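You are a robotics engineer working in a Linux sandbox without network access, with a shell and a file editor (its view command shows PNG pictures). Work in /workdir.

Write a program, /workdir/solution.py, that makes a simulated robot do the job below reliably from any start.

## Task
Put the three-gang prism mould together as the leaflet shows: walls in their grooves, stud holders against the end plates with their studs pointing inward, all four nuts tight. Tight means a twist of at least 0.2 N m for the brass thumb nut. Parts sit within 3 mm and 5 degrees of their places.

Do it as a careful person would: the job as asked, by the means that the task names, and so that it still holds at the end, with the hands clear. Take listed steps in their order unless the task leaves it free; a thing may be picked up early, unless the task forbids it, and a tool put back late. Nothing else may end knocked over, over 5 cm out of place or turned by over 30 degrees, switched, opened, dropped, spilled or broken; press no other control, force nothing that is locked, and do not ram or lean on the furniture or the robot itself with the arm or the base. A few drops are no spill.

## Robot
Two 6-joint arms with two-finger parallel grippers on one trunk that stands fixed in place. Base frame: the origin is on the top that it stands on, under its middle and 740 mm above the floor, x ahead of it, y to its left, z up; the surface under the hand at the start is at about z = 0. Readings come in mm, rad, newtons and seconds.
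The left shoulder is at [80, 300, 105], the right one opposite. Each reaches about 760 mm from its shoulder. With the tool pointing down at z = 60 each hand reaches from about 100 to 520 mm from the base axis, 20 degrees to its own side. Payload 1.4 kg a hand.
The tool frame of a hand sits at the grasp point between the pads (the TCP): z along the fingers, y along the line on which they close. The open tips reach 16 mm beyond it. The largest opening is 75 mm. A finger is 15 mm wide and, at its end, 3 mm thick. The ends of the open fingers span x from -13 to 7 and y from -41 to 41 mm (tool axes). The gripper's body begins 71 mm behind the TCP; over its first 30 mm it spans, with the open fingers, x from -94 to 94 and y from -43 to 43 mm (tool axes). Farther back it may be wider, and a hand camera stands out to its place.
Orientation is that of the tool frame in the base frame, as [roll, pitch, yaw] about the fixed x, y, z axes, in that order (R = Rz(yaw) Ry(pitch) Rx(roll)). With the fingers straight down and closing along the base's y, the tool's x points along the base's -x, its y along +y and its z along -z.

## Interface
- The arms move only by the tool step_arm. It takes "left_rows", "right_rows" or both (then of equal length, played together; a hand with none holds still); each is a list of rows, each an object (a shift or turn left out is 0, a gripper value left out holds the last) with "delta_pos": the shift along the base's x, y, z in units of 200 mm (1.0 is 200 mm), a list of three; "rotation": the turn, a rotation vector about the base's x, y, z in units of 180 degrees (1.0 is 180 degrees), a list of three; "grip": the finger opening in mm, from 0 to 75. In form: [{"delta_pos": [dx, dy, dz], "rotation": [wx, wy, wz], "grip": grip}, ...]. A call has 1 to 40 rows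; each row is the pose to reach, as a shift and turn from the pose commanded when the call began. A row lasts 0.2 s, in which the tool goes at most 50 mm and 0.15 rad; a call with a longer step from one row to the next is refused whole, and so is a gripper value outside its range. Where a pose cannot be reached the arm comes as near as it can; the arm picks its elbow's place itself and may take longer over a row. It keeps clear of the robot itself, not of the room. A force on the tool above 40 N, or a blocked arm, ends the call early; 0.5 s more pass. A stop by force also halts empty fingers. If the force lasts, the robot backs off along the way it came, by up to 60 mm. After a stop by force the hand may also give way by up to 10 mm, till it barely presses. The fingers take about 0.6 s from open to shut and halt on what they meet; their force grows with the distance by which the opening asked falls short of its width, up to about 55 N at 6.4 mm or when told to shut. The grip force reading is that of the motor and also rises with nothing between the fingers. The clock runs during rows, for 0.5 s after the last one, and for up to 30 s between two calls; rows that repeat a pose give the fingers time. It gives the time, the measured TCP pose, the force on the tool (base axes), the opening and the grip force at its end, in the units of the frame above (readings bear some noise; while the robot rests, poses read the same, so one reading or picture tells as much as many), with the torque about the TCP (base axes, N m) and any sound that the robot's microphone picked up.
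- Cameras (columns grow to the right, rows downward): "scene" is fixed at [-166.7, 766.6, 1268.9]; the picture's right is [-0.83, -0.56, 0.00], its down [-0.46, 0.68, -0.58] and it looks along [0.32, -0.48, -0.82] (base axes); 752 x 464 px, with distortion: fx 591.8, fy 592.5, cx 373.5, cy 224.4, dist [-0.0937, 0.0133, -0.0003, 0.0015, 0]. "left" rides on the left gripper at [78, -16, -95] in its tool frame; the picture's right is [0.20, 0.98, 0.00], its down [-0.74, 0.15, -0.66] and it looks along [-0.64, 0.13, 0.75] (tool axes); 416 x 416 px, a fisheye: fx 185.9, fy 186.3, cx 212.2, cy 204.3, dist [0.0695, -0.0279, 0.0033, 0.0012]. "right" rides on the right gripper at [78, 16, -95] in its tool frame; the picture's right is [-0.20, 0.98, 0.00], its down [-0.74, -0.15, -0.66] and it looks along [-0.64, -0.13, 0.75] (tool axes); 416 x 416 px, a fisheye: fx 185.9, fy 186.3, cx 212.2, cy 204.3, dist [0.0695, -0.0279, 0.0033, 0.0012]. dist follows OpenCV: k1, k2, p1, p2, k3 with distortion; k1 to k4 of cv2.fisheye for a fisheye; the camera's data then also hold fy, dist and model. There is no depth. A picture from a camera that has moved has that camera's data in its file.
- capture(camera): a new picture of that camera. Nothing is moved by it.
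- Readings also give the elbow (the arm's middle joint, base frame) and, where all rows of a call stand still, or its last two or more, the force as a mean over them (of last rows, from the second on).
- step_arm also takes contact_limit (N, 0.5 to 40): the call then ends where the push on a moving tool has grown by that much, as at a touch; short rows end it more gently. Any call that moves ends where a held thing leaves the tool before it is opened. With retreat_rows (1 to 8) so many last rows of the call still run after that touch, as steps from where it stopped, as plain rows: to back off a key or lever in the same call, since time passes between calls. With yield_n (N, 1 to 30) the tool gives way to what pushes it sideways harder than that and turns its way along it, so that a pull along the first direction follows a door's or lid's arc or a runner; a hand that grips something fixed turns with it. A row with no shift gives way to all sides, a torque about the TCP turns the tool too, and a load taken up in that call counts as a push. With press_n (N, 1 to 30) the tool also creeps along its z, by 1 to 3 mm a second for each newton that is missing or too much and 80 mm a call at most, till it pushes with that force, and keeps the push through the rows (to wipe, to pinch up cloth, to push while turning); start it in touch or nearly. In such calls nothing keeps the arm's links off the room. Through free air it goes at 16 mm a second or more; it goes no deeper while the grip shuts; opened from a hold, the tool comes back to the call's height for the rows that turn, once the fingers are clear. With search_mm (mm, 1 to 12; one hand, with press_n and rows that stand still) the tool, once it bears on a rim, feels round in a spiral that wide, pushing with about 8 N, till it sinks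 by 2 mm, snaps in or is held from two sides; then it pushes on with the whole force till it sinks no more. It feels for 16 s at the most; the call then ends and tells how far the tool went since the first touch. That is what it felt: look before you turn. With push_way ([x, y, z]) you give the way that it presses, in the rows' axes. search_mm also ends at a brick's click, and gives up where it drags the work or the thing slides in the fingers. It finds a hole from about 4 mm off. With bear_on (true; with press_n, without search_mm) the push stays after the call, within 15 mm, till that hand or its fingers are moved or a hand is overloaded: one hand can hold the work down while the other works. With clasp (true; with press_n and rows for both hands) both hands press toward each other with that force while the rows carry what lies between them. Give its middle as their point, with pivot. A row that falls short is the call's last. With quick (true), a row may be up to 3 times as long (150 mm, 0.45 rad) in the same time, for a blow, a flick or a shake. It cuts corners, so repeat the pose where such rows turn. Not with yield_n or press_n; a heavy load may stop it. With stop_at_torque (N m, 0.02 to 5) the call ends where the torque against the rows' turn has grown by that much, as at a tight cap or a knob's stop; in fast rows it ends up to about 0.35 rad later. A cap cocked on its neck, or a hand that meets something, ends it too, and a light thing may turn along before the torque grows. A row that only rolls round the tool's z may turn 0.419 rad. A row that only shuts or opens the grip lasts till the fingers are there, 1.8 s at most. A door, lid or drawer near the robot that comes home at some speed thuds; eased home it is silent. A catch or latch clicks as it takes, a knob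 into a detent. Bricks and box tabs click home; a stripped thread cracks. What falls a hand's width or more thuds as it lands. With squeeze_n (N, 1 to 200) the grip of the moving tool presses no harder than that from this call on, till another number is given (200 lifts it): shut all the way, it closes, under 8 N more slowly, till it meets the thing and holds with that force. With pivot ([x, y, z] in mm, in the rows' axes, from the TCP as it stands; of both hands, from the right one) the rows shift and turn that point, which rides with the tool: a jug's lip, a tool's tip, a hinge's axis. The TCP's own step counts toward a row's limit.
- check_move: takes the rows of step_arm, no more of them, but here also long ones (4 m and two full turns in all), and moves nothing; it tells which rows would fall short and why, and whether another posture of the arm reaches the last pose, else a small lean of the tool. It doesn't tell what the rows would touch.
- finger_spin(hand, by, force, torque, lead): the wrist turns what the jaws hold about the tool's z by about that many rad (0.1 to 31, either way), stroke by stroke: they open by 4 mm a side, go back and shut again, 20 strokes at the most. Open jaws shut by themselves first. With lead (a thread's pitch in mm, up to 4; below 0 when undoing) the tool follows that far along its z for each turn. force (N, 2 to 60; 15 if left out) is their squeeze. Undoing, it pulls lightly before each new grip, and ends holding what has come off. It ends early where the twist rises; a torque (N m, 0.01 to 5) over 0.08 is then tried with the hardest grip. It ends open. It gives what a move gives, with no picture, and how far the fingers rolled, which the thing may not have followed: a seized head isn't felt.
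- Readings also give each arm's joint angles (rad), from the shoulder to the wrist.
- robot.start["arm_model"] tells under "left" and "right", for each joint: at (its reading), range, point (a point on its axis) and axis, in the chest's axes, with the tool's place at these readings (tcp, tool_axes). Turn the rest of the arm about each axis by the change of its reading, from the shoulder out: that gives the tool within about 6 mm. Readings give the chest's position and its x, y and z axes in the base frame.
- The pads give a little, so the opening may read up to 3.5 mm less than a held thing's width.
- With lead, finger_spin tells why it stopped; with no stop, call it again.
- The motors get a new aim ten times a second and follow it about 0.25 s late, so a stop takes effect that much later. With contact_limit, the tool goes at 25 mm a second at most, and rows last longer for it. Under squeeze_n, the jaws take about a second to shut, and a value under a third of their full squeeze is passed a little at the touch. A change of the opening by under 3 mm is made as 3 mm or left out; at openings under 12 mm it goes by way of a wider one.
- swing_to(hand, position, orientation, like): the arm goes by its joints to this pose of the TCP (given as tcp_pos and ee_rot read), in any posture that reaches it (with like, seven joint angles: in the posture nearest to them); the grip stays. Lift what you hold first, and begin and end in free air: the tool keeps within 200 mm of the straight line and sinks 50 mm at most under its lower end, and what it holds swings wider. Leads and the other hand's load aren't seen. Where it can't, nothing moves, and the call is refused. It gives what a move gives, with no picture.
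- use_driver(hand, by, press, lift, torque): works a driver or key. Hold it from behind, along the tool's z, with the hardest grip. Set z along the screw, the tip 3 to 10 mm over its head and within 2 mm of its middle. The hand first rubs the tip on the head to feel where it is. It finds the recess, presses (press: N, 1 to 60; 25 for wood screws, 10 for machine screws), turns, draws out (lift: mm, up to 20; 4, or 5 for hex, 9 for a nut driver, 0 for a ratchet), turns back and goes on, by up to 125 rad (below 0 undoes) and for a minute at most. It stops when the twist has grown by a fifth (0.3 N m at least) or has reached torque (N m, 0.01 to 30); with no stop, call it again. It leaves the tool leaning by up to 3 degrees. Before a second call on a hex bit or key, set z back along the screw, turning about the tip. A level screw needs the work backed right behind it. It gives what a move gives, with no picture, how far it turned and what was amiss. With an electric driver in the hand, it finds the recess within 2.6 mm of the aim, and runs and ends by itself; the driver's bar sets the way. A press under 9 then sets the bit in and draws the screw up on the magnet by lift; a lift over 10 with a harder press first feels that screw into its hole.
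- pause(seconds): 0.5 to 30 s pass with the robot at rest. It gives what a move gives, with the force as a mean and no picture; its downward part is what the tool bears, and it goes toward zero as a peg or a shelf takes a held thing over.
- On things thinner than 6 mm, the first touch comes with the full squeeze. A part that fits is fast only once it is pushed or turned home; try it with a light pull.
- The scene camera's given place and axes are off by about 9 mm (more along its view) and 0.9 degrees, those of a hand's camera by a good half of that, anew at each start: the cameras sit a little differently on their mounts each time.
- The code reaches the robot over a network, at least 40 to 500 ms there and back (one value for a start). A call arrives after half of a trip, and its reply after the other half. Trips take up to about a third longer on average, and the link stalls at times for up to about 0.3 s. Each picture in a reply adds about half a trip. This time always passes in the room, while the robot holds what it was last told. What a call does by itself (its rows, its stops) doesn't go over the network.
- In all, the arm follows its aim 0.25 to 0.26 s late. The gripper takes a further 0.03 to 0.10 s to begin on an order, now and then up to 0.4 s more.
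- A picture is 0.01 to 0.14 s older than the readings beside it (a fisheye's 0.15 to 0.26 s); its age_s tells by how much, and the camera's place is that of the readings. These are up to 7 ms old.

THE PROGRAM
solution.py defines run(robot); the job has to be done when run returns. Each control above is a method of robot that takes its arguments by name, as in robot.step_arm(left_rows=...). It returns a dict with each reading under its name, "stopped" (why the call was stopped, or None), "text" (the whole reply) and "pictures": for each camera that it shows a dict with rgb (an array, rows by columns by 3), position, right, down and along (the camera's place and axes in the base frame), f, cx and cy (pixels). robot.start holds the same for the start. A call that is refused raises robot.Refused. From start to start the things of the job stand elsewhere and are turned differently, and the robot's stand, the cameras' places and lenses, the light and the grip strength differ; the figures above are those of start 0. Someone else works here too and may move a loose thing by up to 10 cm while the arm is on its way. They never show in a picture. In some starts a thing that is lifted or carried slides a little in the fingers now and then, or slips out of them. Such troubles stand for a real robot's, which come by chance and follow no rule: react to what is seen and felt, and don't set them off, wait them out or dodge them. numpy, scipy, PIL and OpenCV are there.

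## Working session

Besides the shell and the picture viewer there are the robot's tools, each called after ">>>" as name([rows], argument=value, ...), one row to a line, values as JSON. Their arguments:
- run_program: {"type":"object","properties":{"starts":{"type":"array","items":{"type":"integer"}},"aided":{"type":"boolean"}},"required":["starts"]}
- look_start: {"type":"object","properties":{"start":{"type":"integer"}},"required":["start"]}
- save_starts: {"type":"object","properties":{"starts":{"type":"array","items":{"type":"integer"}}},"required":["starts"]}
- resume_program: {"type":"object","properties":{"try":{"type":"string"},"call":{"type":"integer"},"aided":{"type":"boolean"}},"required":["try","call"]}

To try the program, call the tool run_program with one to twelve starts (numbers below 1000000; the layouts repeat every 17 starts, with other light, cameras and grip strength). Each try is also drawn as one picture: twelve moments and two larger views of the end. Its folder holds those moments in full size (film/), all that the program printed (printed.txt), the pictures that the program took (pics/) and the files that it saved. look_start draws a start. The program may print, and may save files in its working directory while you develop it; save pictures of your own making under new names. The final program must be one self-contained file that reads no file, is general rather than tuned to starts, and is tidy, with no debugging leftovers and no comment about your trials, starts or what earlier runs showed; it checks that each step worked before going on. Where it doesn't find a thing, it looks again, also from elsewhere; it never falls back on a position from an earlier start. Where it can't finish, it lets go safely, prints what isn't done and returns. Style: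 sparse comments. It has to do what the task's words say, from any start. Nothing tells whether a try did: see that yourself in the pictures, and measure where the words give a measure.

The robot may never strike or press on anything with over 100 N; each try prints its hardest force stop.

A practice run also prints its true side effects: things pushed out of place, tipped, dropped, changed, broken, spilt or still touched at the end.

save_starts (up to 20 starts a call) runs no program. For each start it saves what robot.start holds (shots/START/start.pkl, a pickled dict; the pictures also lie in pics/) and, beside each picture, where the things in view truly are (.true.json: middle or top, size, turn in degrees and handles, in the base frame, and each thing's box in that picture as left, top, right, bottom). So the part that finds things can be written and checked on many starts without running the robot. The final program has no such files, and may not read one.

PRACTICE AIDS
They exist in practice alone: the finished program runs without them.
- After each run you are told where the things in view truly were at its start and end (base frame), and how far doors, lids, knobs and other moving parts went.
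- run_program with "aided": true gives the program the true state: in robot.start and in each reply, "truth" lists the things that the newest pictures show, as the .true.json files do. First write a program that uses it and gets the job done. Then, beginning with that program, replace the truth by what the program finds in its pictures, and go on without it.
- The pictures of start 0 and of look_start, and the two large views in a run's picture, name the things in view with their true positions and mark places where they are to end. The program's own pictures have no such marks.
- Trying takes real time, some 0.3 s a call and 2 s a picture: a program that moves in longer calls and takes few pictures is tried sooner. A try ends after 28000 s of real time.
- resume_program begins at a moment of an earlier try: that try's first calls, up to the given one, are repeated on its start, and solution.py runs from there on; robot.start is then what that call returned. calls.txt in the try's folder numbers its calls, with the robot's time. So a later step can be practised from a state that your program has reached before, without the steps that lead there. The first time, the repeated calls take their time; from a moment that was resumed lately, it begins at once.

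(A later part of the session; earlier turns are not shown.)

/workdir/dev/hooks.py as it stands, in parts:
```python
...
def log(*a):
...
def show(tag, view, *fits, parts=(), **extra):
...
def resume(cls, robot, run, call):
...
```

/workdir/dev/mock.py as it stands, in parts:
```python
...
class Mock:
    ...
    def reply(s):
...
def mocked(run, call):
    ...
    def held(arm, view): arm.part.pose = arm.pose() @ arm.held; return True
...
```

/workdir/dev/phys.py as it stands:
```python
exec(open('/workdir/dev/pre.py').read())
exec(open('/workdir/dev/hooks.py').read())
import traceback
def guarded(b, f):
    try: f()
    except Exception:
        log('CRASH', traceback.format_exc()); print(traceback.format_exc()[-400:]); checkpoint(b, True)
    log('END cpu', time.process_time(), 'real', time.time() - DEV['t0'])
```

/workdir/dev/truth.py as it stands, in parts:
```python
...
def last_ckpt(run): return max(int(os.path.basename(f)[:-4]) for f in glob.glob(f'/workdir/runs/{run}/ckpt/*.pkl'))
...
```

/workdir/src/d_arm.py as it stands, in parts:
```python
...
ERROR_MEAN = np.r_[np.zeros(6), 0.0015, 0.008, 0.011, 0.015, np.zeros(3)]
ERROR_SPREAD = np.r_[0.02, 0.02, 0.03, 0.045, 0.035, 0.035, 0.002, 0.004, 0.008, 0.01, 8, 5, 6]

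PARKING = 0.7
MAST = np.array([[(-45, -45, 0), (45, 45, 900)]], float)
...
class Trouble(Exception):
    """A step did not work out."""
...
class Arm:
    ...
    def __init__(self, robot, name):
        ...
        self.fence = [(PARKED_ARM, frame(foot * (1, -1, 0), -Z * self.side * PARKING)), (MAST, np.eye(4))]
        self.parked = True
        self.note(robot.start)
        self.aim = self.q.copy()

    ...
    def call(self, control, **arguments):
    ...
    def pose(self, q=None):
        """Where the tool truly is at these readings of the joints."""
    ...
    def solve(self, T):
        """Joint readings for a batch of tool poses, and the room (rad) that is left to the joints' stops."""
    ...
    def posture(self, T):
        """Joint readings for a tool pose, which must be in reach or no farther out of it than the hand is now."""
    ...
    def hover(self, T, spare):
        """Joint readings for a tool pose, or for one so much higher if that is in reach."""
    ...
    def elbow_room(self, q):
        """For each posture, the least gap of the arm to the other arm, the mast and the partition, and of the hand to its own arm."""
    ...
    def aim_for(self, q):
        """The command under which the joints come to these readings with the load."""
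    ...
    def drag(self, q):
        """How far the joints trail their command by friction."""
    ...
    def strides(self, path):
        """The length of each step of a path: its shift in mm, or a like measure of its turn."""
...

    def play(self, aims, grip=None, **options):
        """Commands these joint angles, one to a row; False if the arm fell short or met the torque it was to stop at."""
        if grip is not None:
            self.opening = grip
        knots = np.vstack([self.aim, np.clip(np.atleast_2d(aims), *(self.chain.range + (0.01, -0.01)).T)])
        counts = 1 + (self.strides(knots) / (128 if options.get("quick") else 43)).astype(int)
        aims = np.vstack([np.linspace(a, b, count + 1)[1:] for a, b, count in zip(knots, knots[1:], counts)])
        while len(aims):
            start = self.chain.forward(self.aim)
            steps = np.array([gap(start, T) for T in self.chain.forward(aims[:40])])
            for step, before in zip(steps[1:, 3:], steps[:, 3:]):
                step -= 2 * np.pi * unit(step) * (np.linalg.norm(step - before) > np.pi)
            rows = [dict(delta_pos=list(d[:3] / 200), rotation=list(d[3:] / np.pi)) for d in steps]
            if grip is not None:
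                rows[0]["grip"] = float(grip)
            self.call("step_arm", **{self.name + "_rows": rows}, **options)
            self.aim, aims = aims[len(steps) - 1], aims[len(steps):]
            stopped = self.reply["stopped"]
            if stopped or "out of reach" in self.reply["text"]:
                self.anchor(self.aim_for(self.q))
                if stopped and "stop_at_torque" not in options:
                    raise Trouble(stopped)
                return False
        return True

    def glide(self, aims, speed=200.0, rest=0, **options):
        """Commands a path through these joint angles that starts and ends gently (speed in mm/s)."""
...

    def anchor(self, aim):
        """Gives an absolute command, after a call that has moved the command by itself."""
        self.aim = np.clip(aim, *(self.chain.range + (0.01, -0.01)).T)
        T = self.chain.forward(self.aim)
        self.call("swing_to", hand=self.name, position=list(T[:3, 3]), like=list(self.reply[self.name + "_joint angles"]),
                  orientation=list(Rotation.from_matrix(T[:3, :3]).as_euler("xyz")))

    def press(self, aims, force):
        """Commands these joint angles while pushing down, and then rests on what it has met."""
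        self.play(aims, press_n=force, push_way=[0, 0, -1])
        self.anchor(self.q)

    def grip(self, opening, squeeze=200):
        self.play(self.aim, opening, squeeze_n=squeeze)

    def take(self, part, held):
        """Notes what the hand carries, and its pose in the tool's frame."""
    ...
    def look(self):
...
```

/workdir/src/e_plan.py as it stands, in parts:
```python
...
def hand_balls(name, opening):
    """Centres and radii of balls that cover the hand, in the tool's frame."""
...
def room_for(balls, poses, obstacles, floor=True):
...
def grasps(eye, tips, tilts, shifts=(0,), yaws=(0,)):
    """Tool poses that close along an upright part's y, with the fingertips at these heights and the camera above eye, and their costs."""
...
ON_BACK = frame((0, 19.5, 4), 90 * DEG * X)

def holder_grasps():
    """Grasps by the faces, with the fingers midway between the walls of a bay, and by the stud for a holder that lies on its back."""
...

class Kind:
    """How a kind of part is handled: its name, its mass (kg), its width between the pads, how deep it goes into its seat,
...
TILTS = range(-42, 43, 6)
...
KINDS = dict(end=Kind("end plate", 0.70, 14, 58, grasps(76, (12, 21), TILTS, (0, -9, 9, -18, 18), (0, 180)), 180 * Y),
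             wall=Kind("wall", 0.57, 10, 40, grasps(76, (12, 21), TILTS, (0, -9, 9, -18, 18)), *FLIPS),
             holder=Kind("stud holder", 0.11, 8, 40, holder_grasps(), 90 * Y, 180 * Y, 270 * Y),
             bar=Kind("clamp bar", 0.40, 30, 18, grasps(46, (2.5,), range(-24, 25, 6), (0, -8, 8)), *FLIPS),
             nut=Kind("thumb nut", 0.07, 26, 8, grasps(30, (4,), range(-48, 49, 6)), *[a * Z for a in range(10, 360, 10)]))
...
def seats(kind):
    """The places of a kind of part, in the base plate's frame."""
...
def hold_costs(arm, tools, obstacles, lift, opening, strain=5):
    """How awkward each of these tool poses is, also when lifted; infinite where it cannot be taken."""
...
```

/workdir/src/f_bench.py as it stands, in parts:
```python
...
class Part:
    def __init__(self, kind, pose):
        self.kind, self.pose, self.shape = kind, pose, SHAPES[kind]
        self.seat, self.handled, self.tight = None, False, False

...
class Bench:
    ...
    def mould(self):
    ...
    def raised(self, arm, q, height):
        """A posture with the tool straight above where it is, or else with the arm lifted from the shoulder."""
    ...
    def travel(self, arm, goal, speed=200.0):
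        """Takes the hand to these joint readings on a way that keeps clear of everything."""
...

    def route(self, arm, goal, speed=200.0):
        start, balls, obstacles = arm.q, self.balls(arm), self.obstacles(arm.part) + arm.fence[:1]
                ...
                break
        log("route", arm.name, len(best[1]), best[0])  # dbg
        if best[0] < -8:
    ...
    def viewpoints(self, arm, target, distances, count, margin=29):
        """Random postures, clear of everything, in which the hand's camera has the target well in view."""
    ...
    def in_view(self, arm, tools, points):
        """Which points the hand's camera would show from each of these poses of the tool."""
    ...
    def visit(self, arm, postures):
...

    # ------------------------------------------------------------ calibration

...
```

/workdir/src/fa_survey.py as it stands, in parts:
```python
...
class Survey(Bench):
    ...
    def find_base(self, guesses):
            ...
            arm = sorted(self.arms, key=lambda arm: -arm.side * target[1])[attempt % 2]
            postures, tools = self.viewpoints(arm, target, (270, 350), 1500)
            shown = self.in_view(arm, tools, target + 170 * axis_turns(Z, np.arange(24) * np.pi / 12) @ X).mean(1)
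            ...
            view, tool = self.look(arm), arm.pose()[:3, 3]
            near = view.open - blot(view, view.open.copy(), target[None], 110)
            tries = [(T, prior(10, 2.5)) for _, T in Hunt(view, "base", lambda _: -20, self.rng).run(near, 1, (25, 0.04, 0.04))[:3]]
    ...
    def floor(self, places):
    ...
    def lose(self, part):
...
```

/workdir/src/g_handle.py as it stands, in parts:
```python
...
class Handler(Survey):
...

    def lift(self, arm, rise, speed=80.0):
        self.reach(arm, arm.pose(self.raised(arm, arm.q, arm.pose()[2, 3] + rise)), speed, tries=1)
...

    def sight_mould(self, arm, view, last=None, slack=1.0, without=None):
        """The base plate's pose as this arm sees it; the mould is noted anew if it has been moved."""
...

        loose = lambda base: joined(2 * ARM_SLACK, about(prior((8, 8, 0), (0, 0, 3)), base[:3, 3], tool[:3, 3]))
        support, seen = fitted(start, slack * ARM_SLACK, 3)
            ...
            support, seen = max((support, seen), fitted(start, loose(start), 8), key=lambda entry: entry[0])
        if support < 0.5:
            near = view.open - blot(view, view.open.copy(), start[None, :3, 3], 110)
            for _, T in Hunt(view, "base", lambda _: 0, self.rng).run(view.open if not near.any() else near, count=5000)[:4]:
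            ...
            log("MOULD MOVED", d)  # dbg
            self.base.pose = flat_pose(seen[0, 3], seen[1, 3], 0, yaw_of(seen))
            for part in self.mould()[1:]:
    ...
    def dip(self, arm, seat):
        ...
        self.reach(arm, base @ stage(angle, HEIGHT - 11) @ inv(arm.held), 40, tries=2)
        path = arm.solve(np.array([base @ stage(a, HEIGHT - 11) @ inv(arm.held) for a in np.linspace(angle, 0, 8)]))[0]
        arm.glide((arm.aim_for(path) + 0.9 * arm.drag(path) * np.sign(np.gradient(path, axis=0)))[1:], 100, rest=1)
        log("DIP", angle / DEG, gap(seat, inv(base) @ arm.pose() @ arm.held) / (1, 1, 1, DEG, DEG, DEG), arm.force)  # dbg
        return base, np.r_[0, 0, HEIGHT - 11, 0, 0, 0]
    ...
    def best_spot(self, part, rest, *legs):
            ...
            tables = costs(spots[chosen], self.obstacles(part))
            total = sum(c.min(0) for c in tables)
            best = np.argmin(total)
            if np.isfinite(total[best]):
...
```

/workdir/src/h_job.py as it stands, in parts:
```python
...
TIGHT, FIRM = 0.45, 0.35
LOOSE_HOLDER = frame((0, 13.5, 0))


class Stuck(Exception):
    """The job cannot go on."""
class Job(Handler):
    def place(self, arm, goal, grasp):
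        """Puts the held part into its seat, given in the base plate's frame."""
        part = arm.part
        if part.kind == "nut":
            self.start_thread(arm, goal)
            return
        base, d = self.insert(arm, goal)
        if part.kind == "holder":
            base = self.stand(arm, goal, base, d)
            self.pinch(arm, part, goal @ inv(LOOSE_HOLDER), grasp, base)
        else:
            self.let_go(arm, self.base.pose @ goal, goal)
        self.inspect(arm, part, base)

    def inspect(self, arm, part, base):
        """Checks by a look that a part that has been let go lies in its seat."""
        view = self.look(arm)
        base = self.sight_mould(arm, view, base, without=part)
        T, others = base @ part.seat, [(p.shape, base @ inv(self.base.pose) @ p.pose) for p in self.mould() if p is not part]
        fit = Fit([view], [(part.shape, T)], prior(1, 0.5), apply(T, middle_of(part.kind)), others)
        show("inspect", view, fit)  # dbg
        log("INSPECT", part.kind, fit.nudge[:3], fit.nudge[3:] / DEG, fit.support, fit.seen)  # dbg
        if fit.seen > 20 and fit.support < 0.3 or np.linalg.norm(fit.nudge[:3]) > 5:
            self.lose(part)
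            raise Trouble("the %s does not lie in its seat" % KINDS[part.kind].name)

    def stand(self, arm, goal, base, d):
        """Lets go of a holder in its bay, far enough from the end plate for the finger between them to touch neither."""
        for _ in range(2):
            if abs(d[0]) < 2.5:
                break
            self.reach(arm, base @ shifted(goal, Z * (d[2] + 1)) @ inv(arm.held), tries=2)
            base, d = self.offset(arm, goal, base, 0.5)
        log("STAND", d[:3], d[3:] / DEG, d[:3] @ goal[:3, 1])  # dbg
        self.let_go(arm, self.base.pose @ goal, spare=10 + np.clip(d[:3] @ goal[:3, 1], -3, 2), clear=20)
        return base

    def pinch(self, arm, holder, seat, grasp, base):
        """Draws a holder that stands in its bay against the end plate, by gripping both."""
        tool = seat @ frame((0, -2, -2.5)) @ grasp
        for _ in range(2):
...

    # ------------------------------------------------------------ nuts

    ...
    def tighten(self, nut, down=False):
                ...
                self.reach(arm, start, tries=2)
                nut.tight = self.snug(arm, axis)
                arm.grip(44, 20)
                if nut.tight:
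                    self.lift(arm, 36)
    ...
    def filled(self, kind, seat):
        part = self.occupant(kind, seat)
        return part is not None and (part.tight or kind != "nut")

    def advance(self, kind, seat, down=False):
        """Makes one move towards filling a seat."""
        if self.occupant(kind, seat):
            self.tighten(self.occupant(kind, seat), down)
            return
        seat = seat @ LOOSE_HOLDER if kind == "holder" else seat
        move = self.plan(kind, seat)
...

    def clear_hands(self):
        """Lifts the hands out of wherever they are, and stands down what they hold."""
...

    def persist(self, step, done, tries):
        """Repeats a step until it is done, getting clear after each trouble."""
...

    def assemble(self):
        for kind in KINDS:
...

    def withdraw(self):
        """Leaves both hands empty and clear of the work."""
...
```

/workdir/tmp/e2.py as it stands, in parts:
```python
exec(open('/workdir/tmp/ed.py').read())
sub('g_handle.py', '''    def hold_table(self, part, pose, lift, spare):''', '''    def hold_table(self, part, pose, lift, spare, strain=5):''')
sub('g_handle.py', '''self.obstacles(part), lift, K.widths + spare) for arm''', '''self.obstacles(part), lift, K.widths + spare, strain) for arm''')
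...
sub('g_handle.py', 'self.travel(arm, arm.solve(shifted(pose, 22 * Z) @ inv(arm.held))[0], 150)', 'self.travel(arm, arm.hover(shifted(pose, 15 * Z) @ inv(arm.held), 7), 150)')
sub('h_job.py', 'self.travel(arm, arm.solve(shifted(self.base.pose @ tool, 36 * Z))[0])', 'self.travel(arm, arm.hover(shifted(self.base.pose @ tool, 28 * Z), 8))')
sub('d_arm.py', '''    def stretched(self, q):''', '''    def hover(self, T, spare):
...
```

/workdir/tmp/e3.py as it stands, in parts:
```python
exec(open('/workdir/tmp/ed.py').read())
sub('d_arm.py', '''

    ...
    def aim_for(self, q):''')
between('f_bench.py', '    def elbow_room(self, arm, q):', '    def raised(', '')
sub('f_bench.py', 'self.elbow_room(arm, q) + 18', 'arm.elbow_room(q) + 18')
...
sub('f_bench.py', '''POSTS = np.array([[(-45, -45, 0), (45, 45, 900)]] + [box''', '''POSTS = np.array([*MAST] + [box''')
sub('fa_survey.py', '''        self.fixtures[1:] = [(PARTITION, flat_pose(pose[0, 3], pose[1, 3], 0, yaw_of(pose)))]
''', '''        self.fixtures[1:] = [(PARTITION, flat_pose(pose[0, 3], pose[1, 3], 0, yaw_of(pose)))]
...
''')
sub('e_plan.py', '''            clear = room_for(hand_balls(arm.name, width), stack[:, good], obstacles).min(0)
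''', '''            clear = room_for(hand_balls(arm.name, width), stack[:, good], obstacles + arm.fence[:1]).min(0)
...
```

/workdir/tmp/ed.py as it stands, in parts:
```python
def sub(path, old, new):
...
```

```bash
cd /workdir; cat > tmp/e4.py <<'EOF'
exec(open('/workdir/tmp/ed.py').read())
sub('d_arm.py', ' 8, 5, 6]\n\nPARKING', ' 8, 5, 6]\nPARKING')
# per-row grip, anchor that survives a refusal
between('d_arm.py', '    def play(self, aims', '    def glide(', '''    def play(self, aims, grip=None, **options):
        """Commands these joint angles, one to a row, and one opening or one for each row; False if the arm fell short or met the torque it was to stop at."""
        knots = np.vstack([self.aim, np.clip(np.atleast_2d(aims), *(self.chain.range + (0.01, -0.01)).T)])
        counts = 1 + (self.strides(knots) / (128 if options.get("quick") else 43)).astype(int)
        aims = np.vstack([np.linspace(a, b, count + 1)[1:] for a, b, count in zip(knots, knots[1:], counts)])
        while len(aims):
            start = self.chain.forward(self.aim)
            steps = np.array([gap(start, T) for T in self.chain.forward(aims[:40])])
            for step, before in zip(steps[1:, 3:], steps[:, 3:]):
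                step -= 2 * np.pi * unit(step) * (np.linalg.norm(step - before) > np.pi)
            rows = [dict(delta_pos=list(d[:3] / 200), rotation=list(d[3:] / np.pi)) for d in steps]
            for row, opening in zip(rows, () if grip is None else np.atleast_1d(grip)):
                row["grip"] = self.opening = float(opening)
            self.call("step_arm", **{self.name + "_rows": rows}, **options)
            self.aim, aims = aims[len(steps) - 1], aims[len(steps):]
            stopped = self.reply["stopped"]
            if stopped or "out of reach" in self.reply["text"]:
                self.anchor(self.aim_for(self.q))
                if stopped and "stop_at_torque" not in options:
                    raise Trouble(stopped)
                return False
        if self.adrift:
            self.anchor(self.aim)
        return True

''')
between('d_arm.py', '    def anchor(self, aim):', '    def press(', '''    def anchor(self, aim):
        """Gives an absolute command, after a call that has moved the command by itself; if that is refused, it is tried after the next move."""
        aim = np.clip(aim, *(self.chain.range + (0.01, -0.01)).T)
        T = self.chain.forward(aim)
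        try:
            self.call("swing_to", hand=self.name, position=list(T[:3, 3]), like=list(self.reply[self.name + "_joint angles"]),
                      orientation=list(Rotation.from_matrix(T[:3, :3]).as_euler("xyz")))
            self.aim, self.adrift = aim, False
        except Trouble:
            self.aim, self.adrift = self.q, True

''')
sub('d_arm.py', '        self.parked = True\n', '        self.parked, self.adrift = True, False\n')
sub('d_arm.py', '''        self.play(self.aim, opening, squeeze_n=squeeze)''', '''        self.play([self.aim] * np.size(opening), opening, squeeze_n=squeeze)''')

# random detours
between('f_bench.py', '    def route(self, arm', '        log("route"', '''    def ways(self, arm, start, goal):
        """Lists of postures that lead to the goal: the plainest first, and then random detours."""
        yield [start, goal]
        for pull, height in ((0, 100), (0, 130), (0, 170), (0.5, 130), (1, 130)):
            ups = [self.raised(arm, q, height) for q in (start, goal)]
            pulled = [q + pull * (arm.home - q) * (0, 1, 1, 1, 0, 0) for q in ups]
            yield [start, ups[0]] + (pulled if pull else []) + [ups[1], goal]
        ups = np.array([self.raised(arm, q, 100) for q in (start, goal)])
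        vias = ups + self.rng.random((400, 2, 1)) * (ups[::-1] - ups) / 2 + self.rng.normal(0, 0.25, (400, 2, 6))
        vias = vias[((arm.solve(arm.pose(vias))[1] > 0.1) & (arm.pose(vias)[..., 2, 3] > 110)).all(1)]
        for first, second in vias[:40]:
            yield [start, ups[0], first, second, ups[1], goal]

    def route(self, arm, goal, speed=200.0):
        start, balls, obstacles = arm.q, self.balls(arm), self.obstacles(arm.part) + arm.fence[:1]
        room = lambda q: np.minimum(room_for(balls, arm.pose(q), obstacles), arm.elbow_room(q) + 18)
        ends = room(np.array([start, goal]))
        best = (-np.inf, None)
        for number, way in enumerate(self.ways(arm, start, goal)):
            path = np.vstack([np.linspace(a, b, 2 + int(np.abs(b - a).max() / 0.04)) for a, b in zip(way, way[1:])])
            poses = arm.pose(path)
            away = [np.linalg.norm(apply(poses, balls[::9, :3]) - apply(poses[i], balls[::9, :3]), axis=-1).max(-1) for i in (0, -1)]
            need = np.minimum(18, np.minimum(*[end - 1.5 + 0.15 * d for end, d in zip(ends, away)]))
            best = max(best, ((room(path) - need).min(), way), key=lambda entry: entry[0])
            if best[0] > (0 if number < 5 else -4):
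                break
''')
sub('f_bench.py', 'log("route", arm.name, len(best[1]), best[0])', 'log("route", arm.name, len(best[1]), best[0], number)')
sub('f_bench.py', '''    # ------------------------------------------------------------ calibration''', '''    def overlook(self, arm, target, distances, radius):
        """A picture from high over a place that shows a ring round it, or None."""
        postures, tools = self.viewpoints(arm, target, distances, 1500)
        shown = self.in_view(arm, tools, target + radius * axis_turns(Z, np.arange(24) * np.pi / 12) @ X).mean(1)
        aside = np.linalg.norm(((tools @ arm.mount)[:, :3, 3] - target)[:, :2], axis=1)
        if self.visit(arm, postures[np.argsort(aside / (3 * radius) - shown)]) is not None:
            return self.look(arm)

    # ------------------------------------------------------------ calibration''')
between('fa_survey.py', '            postures, tools = self.viewpoints(arm, target, (270, 350), 1500)', '            near = view.open', '''            view, tool = self.overlook(arm, target, (270, 350), 170), arm.pose()[:3, 3]
            if not view:
                continue
''')
sub('f_bench.py', 'self.seat, self.handled, self.tight = None, False, False', 'self.seat, self.handled, self.fast = None, False, False')
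sub('g_handle.py', '''            total = sum(c.min(0) for c in tables)
''', '''            total = sum(c.min(0) for c in tables) + self.setbacks * self.rng.random(len(chosen))
''')

# the mould is only taken to have moved on plain evidence
sub('g_handle.py', 'def sight_mould(self, arm, view, last=None, slack=1.0, without=None):', 'def sight_mould(self, arm, view, last=None, slack=1.0, without=None, proof=0.8):')
sub('g_handle.py', '''        if support < 0.5:
            near = view.open''', '''        if support < 0.5 or support < proof + 0.2 and moved(seen):
            near = view.open''')
sub('g_handle.py', '''        loose = lambda base:''', '''        moved = lambda T: np.linalg.norm(gap(self.base.pose, T)[:2]) > 11 or abs(gap(self.base.pose, T)[5]) > 3.5 * DEG
        loose = lambda base:''')
between('g_handle.py', '''        if support < 0.5:
            raise Trouble("the mould is not''', '''            self.base.pose = flat_pose(seen''', '''        if support < (proof if moved(seen) else 0.5):
            raise Trouble("the mould is not to be made out")
        if moved(seen):
            log("MOULD MOVED", gap(self.base.pose, seen))  # dbg
''')

# grasps within a bay
between('e_plan.py', 'def holder_grasps():', 'class Kind:', '''def bay_grasps(tip):
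    """Grasps of a holder by its faces, with the fingers midway between the walls of a bay."""
    poses, costs = grasps(75, (tip,), TILTS, yaws=(0, 180))
    corners = finger_points(FINGER_OUTLINE, 1, 0)
    outline = apply(poses, np.linspace(corners[:-1], corners[1:], 30).reshape(-1, 3))
    across = np.ma.masked_where(outline[..., 2] > HEIGHT + 2.5, outline[..., 0])
    poses[:, 0, 3] -= (across.min(1) + across.max(1)) / 2
    narrow = np.array(across.max(1) - across.min(1) < 31 + (29 - tip) / 4)
    return poses[narrow], costs[narrow]


def holder_grasps():
    """Grasps by the faces, and by the stud for a holder that lies on its back."""
    faces, stud = bay_grasps(29), grasps(0, (10.5,), (-48, -20, 0, 20, 44), yaws=(90, 270))
    poses, costs = np.concatenate([faces[0], inv(ON_BACK) @ stud[0]]), np.r_[faces[1], stud[1]]
    return poses[poses[:, 2, 2] < 0.01], costs[poses[:, 2, 2] < 0.01]


''')

between('h_job.py', 'LOOSE_HOLDER = frame', 'class Stuck', '''# A holder as it is first let go in its bay, and one that has fallen onto its stud, in the frame of its seat.
LOOSE_HOLDER = frame((0, 13.5, 0))
FALLEN_HOLDER = frame((0, 4, 0), -48 * DEG * X) @ frame((0, -4, 0))


''')
between('h_job.py', '    def place(self, arm', '    # ------------------------------------------------------------ nuts', '''    def place(self, arm, goal, grasp):
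        """Puts the held part into its seat, given in the base plate's frame."""
        part = arm.part
        if part.kind == "nut":
            self.start_thread(arm, goal)
            return
        base, d = self.insert(arm, goal)
        if part.kind == "holder":
            self.pinch(arm, part, grasp, self.stand(arm, goal, base, d))
        else:
            self.let_go(arm, self.base.pose @ goal, goal)
            self.inspect(arm, part, base)

    def seen_around(self, base, part):
        """The rest of the mould, where a view shows the base plate."""
        return [(p.shape, base @ inv(self.base.pose) @ p.pose) for p in self.mould() if p is not part]

    def inspect(self, arm, part, base):
        """Checks by a look that a part that has been let go lies in its seat."""
        view = self.look(arm)
        base = self.sight_mould(arm, view, base, without=part)
        T = base @ part.seat
        fit = Fit([view], [(part.shape, T)], prior(1, 0.5), apply(T, middle_of(part.kind)), self.seen_around(base, part))
        show("inspect", view, fit)  # dbg
        log("INSPECT", part.kind, fit.nudge[:3], fit.nudge[3:] / DEG, fit.support, fit.seen)  # dbg
        if fit.seen > 20 and fit.support < 0.55 or np.linalg.norm(fit.nudge[:3]) > 5:
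            self.lose(part)
            raise Trouble("the %s does not lie in its seat" % KINDS[part.kind].name)

    def audit(self):
        """Looks down on the mould, to note it anew if it has been moved and to find holders that have left their places."""
        for attempt in range(4):
            middle = apply(self.base.pose, 30 * Z)
            arms = sorted(self.arms, key=lambda arm: np.linalg.norm(middle - arm.chain.point[0]) + 100 * arm.parked)
            arm = next((arm for arm in arms if arm.part), arms[attempt % 2])
            view = self.overlook(arm, middle, (230, 330) if attempt else (160, 220), 120)
            try:
                base = view and self.sight_mould(arm, view, proof=0.6)
            except Trouble:
                continue
            if view and np.linalg.norm((base - view.pose)[:2, 3]) < 90:
                for part in self.mould():
                    if part.kind == "holder" and part.fast:
                        part.fast = not self.astray(view, base, part)
                return
        raise Trouble("the mould is not to be made out from above")

    # ------------------------------------------------------------ stud holders

    def astray(self, view, base, holder):
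        """Whether a view from over the mould shows a holder fallen over or off its end plate."""
        T, others = base @ holder.seat, self.seen_around(base, holder)
        back = [(x, y, z) for x in (-12, -6, 0, 6, 12) for y, z in ((0, 39.5), (-4.5, 35), (-4.5, 30))]
        fallen = share(view, "brass", apply(T @ FALLEN_HOLDER, back), others, 0)
        fit = Fit([view], [(holder.shape, T)], np.kron(np.eye(2), T[:3, :3]) @ prior((0.5, 3, 0.3), (0, 0, 1)), T[:3, 3], others, seek=4)
        show("holder", view, fit)  # dbg
        log("AUDIT", holder.seat[:2, 3], fallen, fit.nudge[:3] @ T[:3, :3], fit.support, fit.seen)  # dbg
        return fallen > 0.4 or fit.support > 0.6 and fit.nudge[:3] @ T[:3, 1] > 2.2

    def stand(self, arm, goal, base, d):
        """Lets go of a holder in its bay, far enough from the end plate for the finger between them to touch neither."""
        for _ in range(2):
            if abs(d[0]) < 2.5:
                break
            self.reach(arm, base @ shifted(goal, Z * (d[2] + 1)) @ inv(arm.held), tries=2)
            base, d = self.offset(arm, goal, base, 0.5)
        log("STAND", d[:3], d[3:] / DEG, d[:3] @ goal[:3, 1])  # dbg
        self.let_go(arm, self.base.pose @ goal, goal @ inv(LOOSE_HOLDER), 10 + np.clip(d[:3] @ goal[:3, 1], -3, 2), 20)
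        return base

    def backing(self, holder):
        """The width of a holder with its end plate, or of the clamp bar that lies over both."""
        return 30 if self.occupant("bar", seats("bar")[int(holder.seat[0, 3] < 0)]) else 22

    def pinch(self, arm, holder, grasp, base):
        """Draws a holder that stands in its bay against the end plate by gripping both, slowly, as a jolt would topple its neighbours."""
        width = self.backing(holder)
        tool = holder.seat @ frame((0, 3 - width / 2, -2.5)) @ grasp
        self.reach(arm, shifted(base @ tool, 42 * Z), tries=1)
        arm.grip(68)
        base = self.sight_mould(arm, self.look(arm), base)
        self.reach(arm, base @ tool, within=1.5)
        arm.grip(width + np.array([30, 24, 18, 15, 12, 9, 6, 3, 0, -3, -6]))
        holder.fast = -2 < arm.width - width < 0.8
        log("PINCH", arm.width, arm.force)  # dbg
        arm.grip(arm.width + 14)
        self.lift(arm, 42)
        if holder.fast:
            holder.pose = self.base.pose @ holder.seat

    def set_up(self, holder):
        """Raises a holder that may have fallen over, with a sweep of one finger along its bay, and draws it home."""
        way = np.array([frame((0, y, z)) for y, z in ((37 - self.backing(holder), 0), (-6.5, 0), (-14, 8), (-23.5, 12), (-30, 13))])
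        sweeps, costs = bay_grasps(19)
        tools = holder.seat @ way[:, None] @ sweeps
        costs = costs + [hold_costs(arm, self.base.pose @ tools[[0, -1]], self.obstacles(holder), 52, 75).sum(0) for arm in self.arms]
        a, g = np.unravel_index(np.argmin(costs + self.setbacks * self.rng.random(costs.shape)), costs.shape)
        log("SET UP", holder.seat[:2, 3], costs)  # dbg
        if costs[a, g] == np.inf:
            raise Trouble("there is no room to set a stud holder up")
        arm, tools = self.arms[a], tools[:, g]
        arm.grip(75)
        self.travel(arm, arm.hover(shifted(self.base.pose @ tools[0], 54 * Z), 6))
        base = self.sight_mould(arm, self.look(arm), without=holder)
        self.reach(arm, shifted(base @ tools[0], 36 * Z), tries=2)
        base = self.sight_mould(arm, self.look(arm), base, without=holder)
        self.reach(arm, base @ tools[0], 50)
        self.follow(arm, base @ tools, 25)
        show("swept", self.look(arm))  # dbg
        self.pinch(arm, holder, shifted(sweeps[g], 10 * Z), base)
        if not holder.fast:
            self.lose(holder)
            raise Trouble("a stud holder does not sit against its end plate")

''')
sub('h_job.py', '''                nut.tight = self.snug(arm, axis)
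                arm.grip(44, 20)
                if nut.tight:''', '''                nut.fast = self.snug(arm, axis)
                arm.grip(44, 20)
                if nut.fast:''')
sub('h_job.py', '(part.tight or kind != "nut")', '(part.fast or kind not in ("holder", "nut"))')
sub('h_job.py', '''        if self.occupant(kind, seat):
            self.tighten(self.occupant(kind, seat), down)
            return
''', '''        part = self.occupant(kind, seat)
        if part:
            return self.tighten(part, down) if kind == "nut" else self.set_up(part)
''')
sub('g_handle.py', '''        path = arm.solve(np.array([base @ stage(a, HEIGHT - 11) @ inv(arm.held) for a in np.linspace(angle, 0, 8)]))[0]
        arm.glide((arm.aim_for(path) + 0.9 * arm.drag(path) * np.sign(np.gradient(path, axis=0)))[1:], 100, rest=1)
''', '''        self.follow(arm, [base @ stage(a, HEIGHT - 11) @ inv(arm.held) for a in np.linspace(angle, 0, 8)], 100)
''')
sub('g_handle.py', '''    def lift(self, arm, rise''', '''    def follow(self, arm, tools, speed):
        """Takes the tool from the first of these poses through the others, making up for friction."""
        path = np.array([arm.posture(T) for T in tools])
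        arm.glide((arm.aim_for(path) + 0.9 * arm.drag(path) * np.sign(np.gradient(path, axis=0)))[1:], speed, rest=1)

    def lift(self, arm, rise''')
between('h_job.py', '    def clear_hands(self):', '    def persist(', '''    def rise(self, arm):
        """Lifts a hand out of wherever it is, and leaves behind a part that is held fast there."""
        if arm.part and arm.width < 3:
            arm.part.pose = arm.pose() @ arm.held
            self.lose(arm.part)
            arm.take(None, None)
        if not arm.part and arm.opening < arm.width - 3:
            arm.grip(arm.width + 10)
        if arm.part:
            part, start = arm.part, arm.pose()
            T = inv(self.base.pose) @ start @ arm.held
            seat = min(seats(part.kind), key=lambda seat: np.linalg.norm((seat - T)[:3, 3]))
            if part.kind == "nut" and np.linalg.norm((seat - T)[:2, 3]) < 8 and T[2, 3] < STUD_TOP + 3:
                self.let_go(arm, self.base.pose @ seat, seat, 16)
            else:
                self.lift(arm, 15, 30)
                if arm.pose()[2, 3] < start[2, 3] + 4:
                    self.reach(arm, start, tries=1)
                    self.let_go(arm, start @ arm.held)
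                    self.lose(part)
        low = apply(arm.pose(), self.balls(arm)[:, :3])[:, 2].min()
        self.lift(arm, max((85 if self.floor(arm.pose()[None, :2, 3])[0] >= PLATE else 55) - low, 5), 50)

    def put_away(self, arm):
        """Stands down what a hand holds."""
        rest = ON_BACK if arm.part.kind == "holder" and abs(arm.held[2, 1]) > 0.85 else np.eye(4)
        grasp = inv(arm.held)
        under = max(2 - room_for(hand_balls(arm.name, arm.width + 10), (rest @ grasp)[None], [])[0], 0)
        spot = self.best_spot(arm.part, rest, [(0, arm, shifted(grasp, under * rest[2, :3]), arm.width + 10)])[1]
        if spot is None:
            raise Trouble("there is no place to put the %s down" % KINDS[arm.part.kind].name)
        self.set_down(arm, spot)

    def clear_hands(self):
        """Gets both hands clear and empty, with a look at the mould if one of them was near it."""
        for arm in [arm for arm in self.arms if not arm.parked]:
            near = np.linalg.norm((arm.pose() - self.base.pose)[:2, 3]) < 200
            self.rise(arm)
            if near and self.upset:
                self.upset = False
                self.audit()
            if arm.part:
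                self.put_away(arm)

''')
between('h_job.py', '    def assemble(self):', '    def withdraw(', '''    def fill(self, kind):
        for seat in seats(kind):
            self.persist(lambda: self.advance(kind, seat), lambda: self.filled(kind, seat), 12)

    def check_holders(self):
        """Looks the holders over and sets them right, until all are seen in their places."""
        for _ in range(4):
            looks = []
            self.persist(lambda: looks.append(self.audit()), lambda: looks, 3)
            if all(self.filled("holder", seat) for seat in seats("holder")):
                return
            self.fill("holder")

    def assemble(self):
        for kind in KINDS:
            self.fill(kind)
            if kind in ("holder", "bar"):
                self.check_holders()
        # Drawing down one end of a bar may ease the nut at its other end.
        for seat in seats("nut")[::2]:
            self.occupant("nut", seat).fast = False
            self.persist(lambda: self.advance("nut", seat, True), lambda: self.filled("nut", seat), 6)
        self.check_holders()

''')
EOF
python3 tmp/e4.py; python3 - <<'EOF'
exec(open('/workdir/dev/phys.py').read())
for t in (29,19):
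    p,c=bay_grasps(t); print(t,len(p),np.degrees(np.arcsin(p[:,0,2])).round(),p[:,0,3].round(1))
EOF
grep -n "tight" src/*.py dev/*.py | head -20
```

```text
29 18 [ 36.  30.  24.  18.  12.   6.   0.  -6. -12. -36. -30. -24. -18. -12.  -6.   0.   6.  12.] [-4.8 -4.8 -4.7 -4.7 -4.8 -5.1 -5.3 -5.4 -4.9  4.8  4.8  4.7  4.7  4.8  5.1  5.3  5.4  4.9]
19 12 [ 30.  24.  18.  12.   6.   0. -30. -24. -18. -12.  -6.   0.] [-3.  -4.2 -5.4 -6.3 -7.8 -9.9  3.   4.2  5.4  6.3  7.8  9.9]
src/h_job.py:192:    def tighten(self, nut, down=False):
src/h_job.py:193:        """Runs a nut down stroke by stroke, unless it is down, and makes it tight."""
src/h_job.py:226:        raise Trouble("a thumb nut does not get tight")
src/h_job.py:242:            return self.tighten(part, down) if kind == "nut" else self.set_up(part)
src/h_job.py:381:                    print("Not in place%s: %d x %s" % (" and tight" * (kind == "nut"), count, KINDS[kind].name))
src/h_job.py:383:            print("The mould is put together and its four nuts are tight.")
dev/hooks.py:66:        if hasattr(p, 'tight'): p.fast = p.tight or p.kind == 'holder' and p.seat is not None; del p.tight
```

```bash
cd /workdir; cat > tmp/e5.py <<'EOF'
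exec(open('/workdir/tmp/ed.py').read())
between('h_job.py', '''        back = [(x, y, z) for x in (-12''', '''        fit = Fit([view], [(holder.shape, T)], np.kron''', '''        back = apply(T @ FALLEN_HOLDER, [(x, y, z) for x in (-12, -6, 0, 6, 12) for y, z in ((2, 39.5), (-2, 39.5), (-4.5, 36), (-4.5, 32))])
        beyond = back + 60 * unit(back - view.pose[:3, 3])
        fallen = share(view, "brass", back[~hidden(beyond, view, [(BARE_HOLDER, T @ frame((0, 3, 0)))])], others, 0)
''')
sub('h_job.py', 'np.linalg.norm((base - view.pose)[:2, 3]) < 90', 'np.linalg.norm((base - view.pose)[:2, 3]) < 0.35 * view.pose[2, 3]')
EOF
python3 tmp/e5.py; cat > tmp/t7.py <<'EOF'
exec(open('/workdir/dev/mock.py').read())
for run in ('033_start41','033_start42','033_start44','033_start45','033_start46','033_start47','033_start48'):
    b,m=mocked(run,last_ckpt(run)) if 0 else mocked(run,max(int(os.path.basename(f)[:-4]) for f in glob.glob(f'/workdir/runs/{run}/ckpt/*.pkl')))
    log=lambda *a:0
    out=[]
    for arm in b.arms:
        if arm.part: arm.take(None,None)
    for arm in b.arms:
        arm.q=arm.home; arm.aim=arm.home; m.q[arm.name]=arm.home; m.cmd[arm.name]=arm.chain.forward(arm.home); arm.parked=True
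    for arm in b.arms:
        t=time.time()
        b.overlook(arm,apply(b.base.pose,30*Z),(160,220),120)
        eye=apply(inv(b.base.pose),(arm.pose()@arm.mount)[:3,3])
        pts=apply(b.base.pose,[(s*x,y,40) for s in(1,-1) for x in (55,84) for y in (-65,0,65)])
        out+=[arm.name,eye.round(),b.in_view(arm,arm.pose()[None],pts).mean().round(2),round(time.time()-t,1)]
    print(run,*out)
EOF
python3 tmp/t7.py
```

```text
033_start41 left [ 23.  32. 241.] 1.0 0.7 right [-25.  16. 231.] 0.92 0.8
033_start42 left [ -7.   3. 223.] 0.83 0.8 right [-21.  33. 220.] 1.0 0.6
033_start44 left [ 34.  17. 230.] 1.0 0.7 right [ 36.  14. 236.] 0.92 0.7
033_start45 left [  3.  66. 219.] 1.0 0.4 right [ -8. -11. 237.] 1.0 0.7
033_start46 left [-24.  31. 220.] 0.92 0.5 right [ -6.  20. 241.] 1.0 0.6
033_start47 left [ 19.  50. 241.] 1.0 0.6 right [-26. -13. 225.] 0.92 0.7
033_start48 left [ 20.  45. 211.] 1.0 0.6 right [-22.  27. 240.] 0.92 1.0
```

```bash
cd /workdir; cat > tmp/e6.py <<'EOF'
exec(open('/workdir/tmp/ed.py').read())
between('f_bench.py', '    def overlook(', '    # ------------------------------------------------------------ calibration', '''    def overlook(self, arm, points, distances):
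        """A picture from high over the middle of these points that shows them, or None."""
        middle = points.mean(0)
        postures, tools = self.viewpoints(arm, middle, distances, 2500)
        aside = np.linalg.norm(((tools @ arm.mount)[:, :3, 3] - middle)[:, :2], axis=1)
        if self.visit(arm, postures[np.argsort(aside / 500 - self.in_view(arm, tools, points).mean(1))]) is not None:
            return self.look(arm)

''')
sub('fa_survey.py', '''            view, tool = self.overlook(arm, target, (270, 350), 170), arm.pose()[:3, 3]
''', '''            view = self.overlook(arm, target + 170 * axis_turns(Z, np.arange(24) * np.pi / 12) @ X, (270, 350))
            tool = arm.pose()[:3, 3]
''')
between('h_job.py', '    def audit(self):', '    # ------------------------------------------------------------ stud holders', '''    def audit(self):
        """Looks down on the mould, to note it anew if it has been moved and to find holders that have left their places."""
        holders = [part for part in self.mould() if part.kind == "holder" and part.fast]
        marks = [(x, y, 40) for x in (-92, -50, 50, 92) for y in (-72, -30, 30, 72)]
        for attempt in range(5):
            arms = sorted(self.arms, key=lambda arm: np.linalg.norm(self.base.pose[:3, 3] - arm.chain.point[0]) + 100 * arm.parked)
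            arm = next((arm for arm in arms if arm.part), arms[attempt % 2])
            view = self.overlook(arm, apply(self.base.pose, marks), (230, 330) if attempt % 3 else (160, 220))
            if not view:
                continue
            try:
                base = self.sight_mould(arm, view, proof=0.6)
            except Trouble:
                continue
            for holder in holders[:]:
                astray = self.astray(view, base, holder)
                if astray is not None:
                    holder.fast = not astray
                    holders.remove(holder)
            if not holders or arm.part or attempt > 2:
                return
        raise Trouble("the mould is not to be made out from above")

''')
between('h_job.py', '    def astray(self', '    def stand(', '''    def astray(self, view, base, holder):
        """Whether a view from over the mould shows a holder fallen over or off its end plate; None if it does not tell."""
        T, others = base @ holder.seat, self.seen_around(base, holder)
        back = apply(T @ FALLEN_HOLDER, [(x, y, z) for x in (-12, -6, 0, 6, 12) for y, z in ((2, 39.5), (-2, 39.5), (-4.5, 36), (-4.5, 32))])
        beyond = back + 60 * unit(back - view.pose[:3, 3])
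        back = back[~hidden(beyond, view, [(BARE_HOLDER, T @ frame((0, 3, 0)))]) & view.shows(view.pixels(back), view.open)]
        fallen = share(view, "brass", back, others, None) if len(back) > 5 else None
        if fallen is None:
            return None
        fit = Fit([view], [(holder.shape, T)], np.kron(np.eye(2), T[:3, :3]) @ prior((0.5, 3, 0.3), (0, 0, 1)), T[:3, 3], others, seek=4)
        show("holder", view, fit)  # dbg
        log("AUDIT", holder.seat[:2, 3], fallen, len(back), fit.nudge[:3] @ T[:3, :3], fit.support, fit.seen)  # dbg
        return fallen > 0.4 or fit.support > 0.6 and fit.nudge[:3] @ T[:3, 1] > 2.2

''')
EOF
python3 tmp/e6.py; python3 tmp/t3.py 033_start45 | awk 'NR%4==1' | head -40; grep -E "PLAN (holder|bar)|CHECKP|TROUBLE" runs/033_start45/log.txt | sed -n '/PLAN holder/,$p' | cut -c1-150 | head -40
```

```text
0371 0.81/0.00       .           .           .           .           .      
0391 1.00/  -        .           .           .           .           .      
0418   - /  -      - /  -        .           .           .           .      
0449 0.87/  -    0.89/  -    0.90/  -        .           .           .      
0470 0.92/0.00   0.99/  -      - /  -        .           .           .      
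0499 0.61/0.00   0.81/0.00     - /  -      - /  -        .           .      
0528 0.89/0.00   0.92/0.00     - /0.00   0.00/0.83!  0.97/0.08       .      
0550 0.70/0.00   0.87/0.00   0.96/0.00   0.00/  - !  1.00/  -        .      
0571   - /  -      - /0.00     - /0.00   0.03/0.95!  0.79/0.03   0.95/  -   
0596 0.57/0.00   0.67/0.06   0.74/  -      - /0.93!    - /0.00     - /0.00  
0606 0.58/0.00   0.67/0.03   0.74/  -      - /0.80!    - /0.00     - /0.00  
0630 0.62/0.01   0.67/0.00   0.00/0.99!    - /  -      - /  -      - /  -   
0678 0.15/0.00!  0.41/0.00   0.07/0.96!  0.04/0.15!    - /0.00     - /  -   
0752 0.25/0.00!  0.37/0.00   0.00/1.00!    - /0.74!    - /  -      - /  -   
0768 0.33/0.00   0.56/0.00   0.00/1.00!    - /0.29     - /  -      - /  -   
0838 0.49/0.00   0.74/0.00   0.00/1.00!    - /0.34     - /  -      - /  -   
0886 0.84/  -    0.93/  -      - /  -      - /0.67!    - /0.00     - /  -   
0933 0.83/  -    0.93/  -      - /  -      - /0.67!    - /0.00     - /0.42! 
0975 0.91/  -      - /  -    0.54/  -      - /  -      - /0.00     - /0.00  
0987 0.87/  -      - /  -    0.76/  -      - /  -      - /0.00     - /0.00  
1019 0.89/  -      - /  -      - /  -      - /  -      - /0.00     - /0.00  
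1079 0.00/0.00!  0.12/0.00!  0.02/0.90!  0.00/0.61!    - /0.00     - /0.00  
[296 600s] PLAN holder 5.46 right [ 282.99 -228.56    8.  ] [-0.41  0.   -0.91] [467.5  14.6  10. ] True [ inf  inf  inf 5.46 5.48 5.55]
[312 626s] TROUBLE stopped in row 9 (right hand): the held thing left the tool; the commanded pose is now the measured one
[312 626s] CHECKPOINT 312
[315 630s] PLAN holder 8.73 right [ 277.7  -288.38    8.  ] [-0.41  0.   -0.91] [467.5  14.6  10. ] True [ inf 8.87  inf 8.73 8.73  inf]
[354 695s] CHECKPOINT 354
[354 695s] PLAN holder 3.46 right [ 271.7  -349.01    8.  ] [-0.21  0.   -0.98] [417.58  17.41  10.  ] True [ inf  inf  inf 3.46 4.28]
[391 761s] CHECKPOINT 391
[391 761s] PLAN holder 3.21 right [412.2  -59.21  10.  ] [-0.21  0.   -0.98] [367.66  20.22  10.  ] True [ inf  inf  inf 3.21]
[430 825s] CHECKPOINT 430
[430 825s] PLAN holder 1.78 right [ 345.74 -292.35    8.  ] [ 0.1   0.   -0.99] [ 459.57 -126.18   10.  ] True [1.78 1.78 1.79]
[470 893s] CHECKPOINT 470
[470 893s] PLAN holder 1.47 right [ 344.59 -354.32    8.  ] [ 0.1   0.   -0.99] [ 409.65 -123.37   10.  ] True [1.47 1.47]
[509 960s] CHECKPOINT 509
[509 960s] PLAN holder 1.34 right [ 350.13 -233.57    8.  ] [ 0.  0. -1.] [ 359.73 -120.56   10.  ] True [1.34]
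[550 1035s] CHECKPOINT 550
[550 1035s] PLAN bar 5.15 right [ 197.83 -532.67    0.  ] [ 0.31  0.   -0.95] [418.95  41.87  50.  ] True [5.15 5.23]
[577 1083s] CHECKPOINT 577
[577 1083s] PLAN bar 2.91 right [ 472.86 -464.39    0.  ] [ 0.1   0.   -0.99] [ 408.27 -147.83   50.  ] True [2.91]
[606 1131s] CHECKPOINT 606
[635 1180s] CHECKPOINT 635
[724 1376s] CHECKPOINT 724
[734 1392s] TROUBLE stopped in row 7 (left hand): the held thing left the tool; the commanded pose is now the measured one
[734 1392s] CHECKPOINT 734
[762 1440s] CHECKPOINT 762
[865 1658s] CHECKPOINT 865
[891 1709s] CHECKPOINT 891
[952 1844s] CHECKPOINT 952
[958 1854s] CHECKPOINT 958
[995 1923s] CHECKPOINT 995
[1075 2098s] CHECKPOINT 1075
[1093 2127s] CHECKPOINT 1093
[1110 2155s] CHECKPOINT 1110
```

```bash
cd /workdir; cat > solution.py <<'EOF'
exec(open('/workdir/dev/phys.py').read())
def run(robot):
    b = resume(Job, robot, '033_start45', 550 if robot.start['t'] < 1500 else 1110)
    guarded(b, lambda: (b.check_holders(), b.withdraw()))
EOF
cat > tmp/t8.py <<'EOF'
exec(open('/workdir/dev/mock.py').read())
for call in (550,1110):
    b,m=mocked('033_start45',call)
    m.stop=lambda a,g: max(g,22 if call==550 else 30)
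    for h in [p for p in b.parts if p.kind=='holder'][:6]:
        n=len(m.trace); b.set_up(h); print(h.fast, m.n, m.rows)
    for nme,T,w in m.trace[n:][::3]: print(apply(inv(b.base.pose),T[:3,3]).round(),w)
    b.upset=False; b.withdraw()
EOF
python3 tmp/t8.py 2>&1 | grep -v "reach\|route" | cut -c1-200 | tail -100
```

```text
PINCH 22 [0. 0. 0.]
True 25 155
SET UP [-84. -50.] [[ inf  inf  inf  inf  inf  inf  inf  inf  inf  inf  inf  inf]
 [3.47 2.69 2.17 1.94 3.15  inf  inf  inf  inf  inf  inf  inf]]
PINCH 22 [0. 0. 0.]
True 37 247
SET UP [84. -0.] [[ inf  inf  inf  inf  inf  inf 3.57 2.86 3.26 7.98  inf  inf]
 [ inf  inf  inf  inf  inf  inf 6.35 8.21  inf  inf  inf  inf]]
PINCH 22 [0. 0. 0.]
True 49 337
SET UP [-84.  50.] [[ inf  inf  inf  inf  inf  inf  inf  inf  inf  inf  inf  inf]
 [3.47 2.68 2.12 1.79 1.75 2.4   inf  inf  inf  inf  inf  inf]]
PINCH 22 [0. 0. 0.]
True 61 425
SET UP [84. 50.] [[ inf  inf  inf  inf  inf  inf 3.55 2.81 2.36 2.32 4.5   inf]
 [ inf  inf  inf  inf  inf  inf 3.74 4.56 6.1   inf  inf  inf]]
PINCH 22 [0. 0. 0.]
True 73 512
[442. 267. 194.] 36.0
[-163.   53.  134.] 36.0
[-264.   93.  171.] 36.0
[-335.  181.  185.] 36.0
[-345.  219.  181.] 36.0
[419. 194. 211.] 75.0
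[347. 104. 208.] 75.0
[248.  52. 181.] 75.0
[141.  41. 140.] 75.0
[ 69.  56. 106.] 75.0
[69. 56. 94.] 75.0
[69. 56. 82.] 75.0
[69. 56. 73.] 75.0
[69. 56. 50.] 75.0
[69. 57. 46.] 75.0
[83. 57. 44.] 75.0
[94. 55. 51.] 75.0
[108.  56.  58.] 75.0
[114.  56.  59.] 75.0
[100.  56.  83.] 75.0
[92. 56. 96.] 75.0
[92. 56. 85.] 68.0
[92. 56. 55.] 68.0
[92. 56. 55.] 52.0
[92. 56. 55.] 37.0
[92. 56. 55.] 28.0
[92. 56. 55.] 22
[93. 57. 58.] 36.0
[92. 56. 92.] 36.0
SET UP [-84.  -0.] [[ inf  inf  inf  inf  inf  inf  inf  inf  inf  inf  inf  inf]
 [4.02 3.26 2.7  2.35 2.27 2.76  inf  inf  inf  inf  inf  inf]]
PINCH 30 [0. 0. 0.]
True 13 75
SET UP [ 84. -50.] [[  inf   inf   inf   inf   inf   inf  4.17  6.62 13.39   inf   inf   inf]
 [  inf   inf   inf   inf   inf   inf   inf   inf   inf   inf   inf   inf]]
PINCH 30 [0. 0. 0.]
True 25 163
SET UP [-84. -50.] [[ inf  inf  inf  inf  inf  inf  inf  inf  inf  inf  inf  inf]
 [4.03 3.27 2.74 2.45 3.19  inf  inf  inf  inf  inf  inf  inf]]
PINCH 30 [0. 0. 0.]
True 37 253
SET UP [84. -0.] [[ inf  inf  inf  inf  inf  inf 4.12 3.44 3.34 7.46  inf  inf]
 [ inf  inf  inf  inf  inf  inf 6.92 9.33  inf  inf  inf  inf]]
PINCH 30 [0. 0. 0.]
True 50 342
SET UP [-84.  50.] [[ inf  inf  inf  inf  inf  inf  inf  inf  inf  inf  inf  inf]
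 [4.03 3.26 2.69 2.32 2.17 2.44  inf  inf  inf  inf  inf  inf]]
PINCH 30 [0. 0. 0.]
True 62 428
SET UP [84. 50.] [[ inf  inf  inf  inf  inf  inf 4.11 3.39 2.92 2.81 4.14  inf]
 [ inf  inf  inf  inf  inf  inf 4.31 5.16 6.69  inf  inf  inf]]
PINCH 30 [0. 0. 0.]
True 75 514
[442. 267. 194.] 44.0
[-131.   51.  119.] 44.0
[-234.   75.  161.] 44.0
[-318.  148.  184.] 44.0
[-345.  219.  181.] 44.0
[431. 227. 204.] 75.0
[368. 123. 209.] 75.0
[267.  59. 184.] 75.0
[153.  43. 142.] 75.0
[ 77.  56. 106.] 75.0
[77. 56. 94.] 75.0
[77. 56. 82.] 75.0
[77. 56. 73.] 75.0
[77. 56. 50.] 75.0
[77. 57. 46.] 75.0
[89. 56. 46.] 75.0
[98. 56. 54.] 75.0
[112.  56.  59.] 75.0
[114.  57.  60.] 75.0
[98. 56. 93.] 75.0
[96. 56. 96.] 75.0
[96. 56. 71.] 68.0
[96. 56. 55.] 68.0
[96. 56. 55.] 54.0
[96. 56. 55.] 42.0
[96. 56. 55.] 33.0
[96. 56. 55.] 30
[96. 56. 69.] 44.0
[96. 56. 96.] 44.0
```

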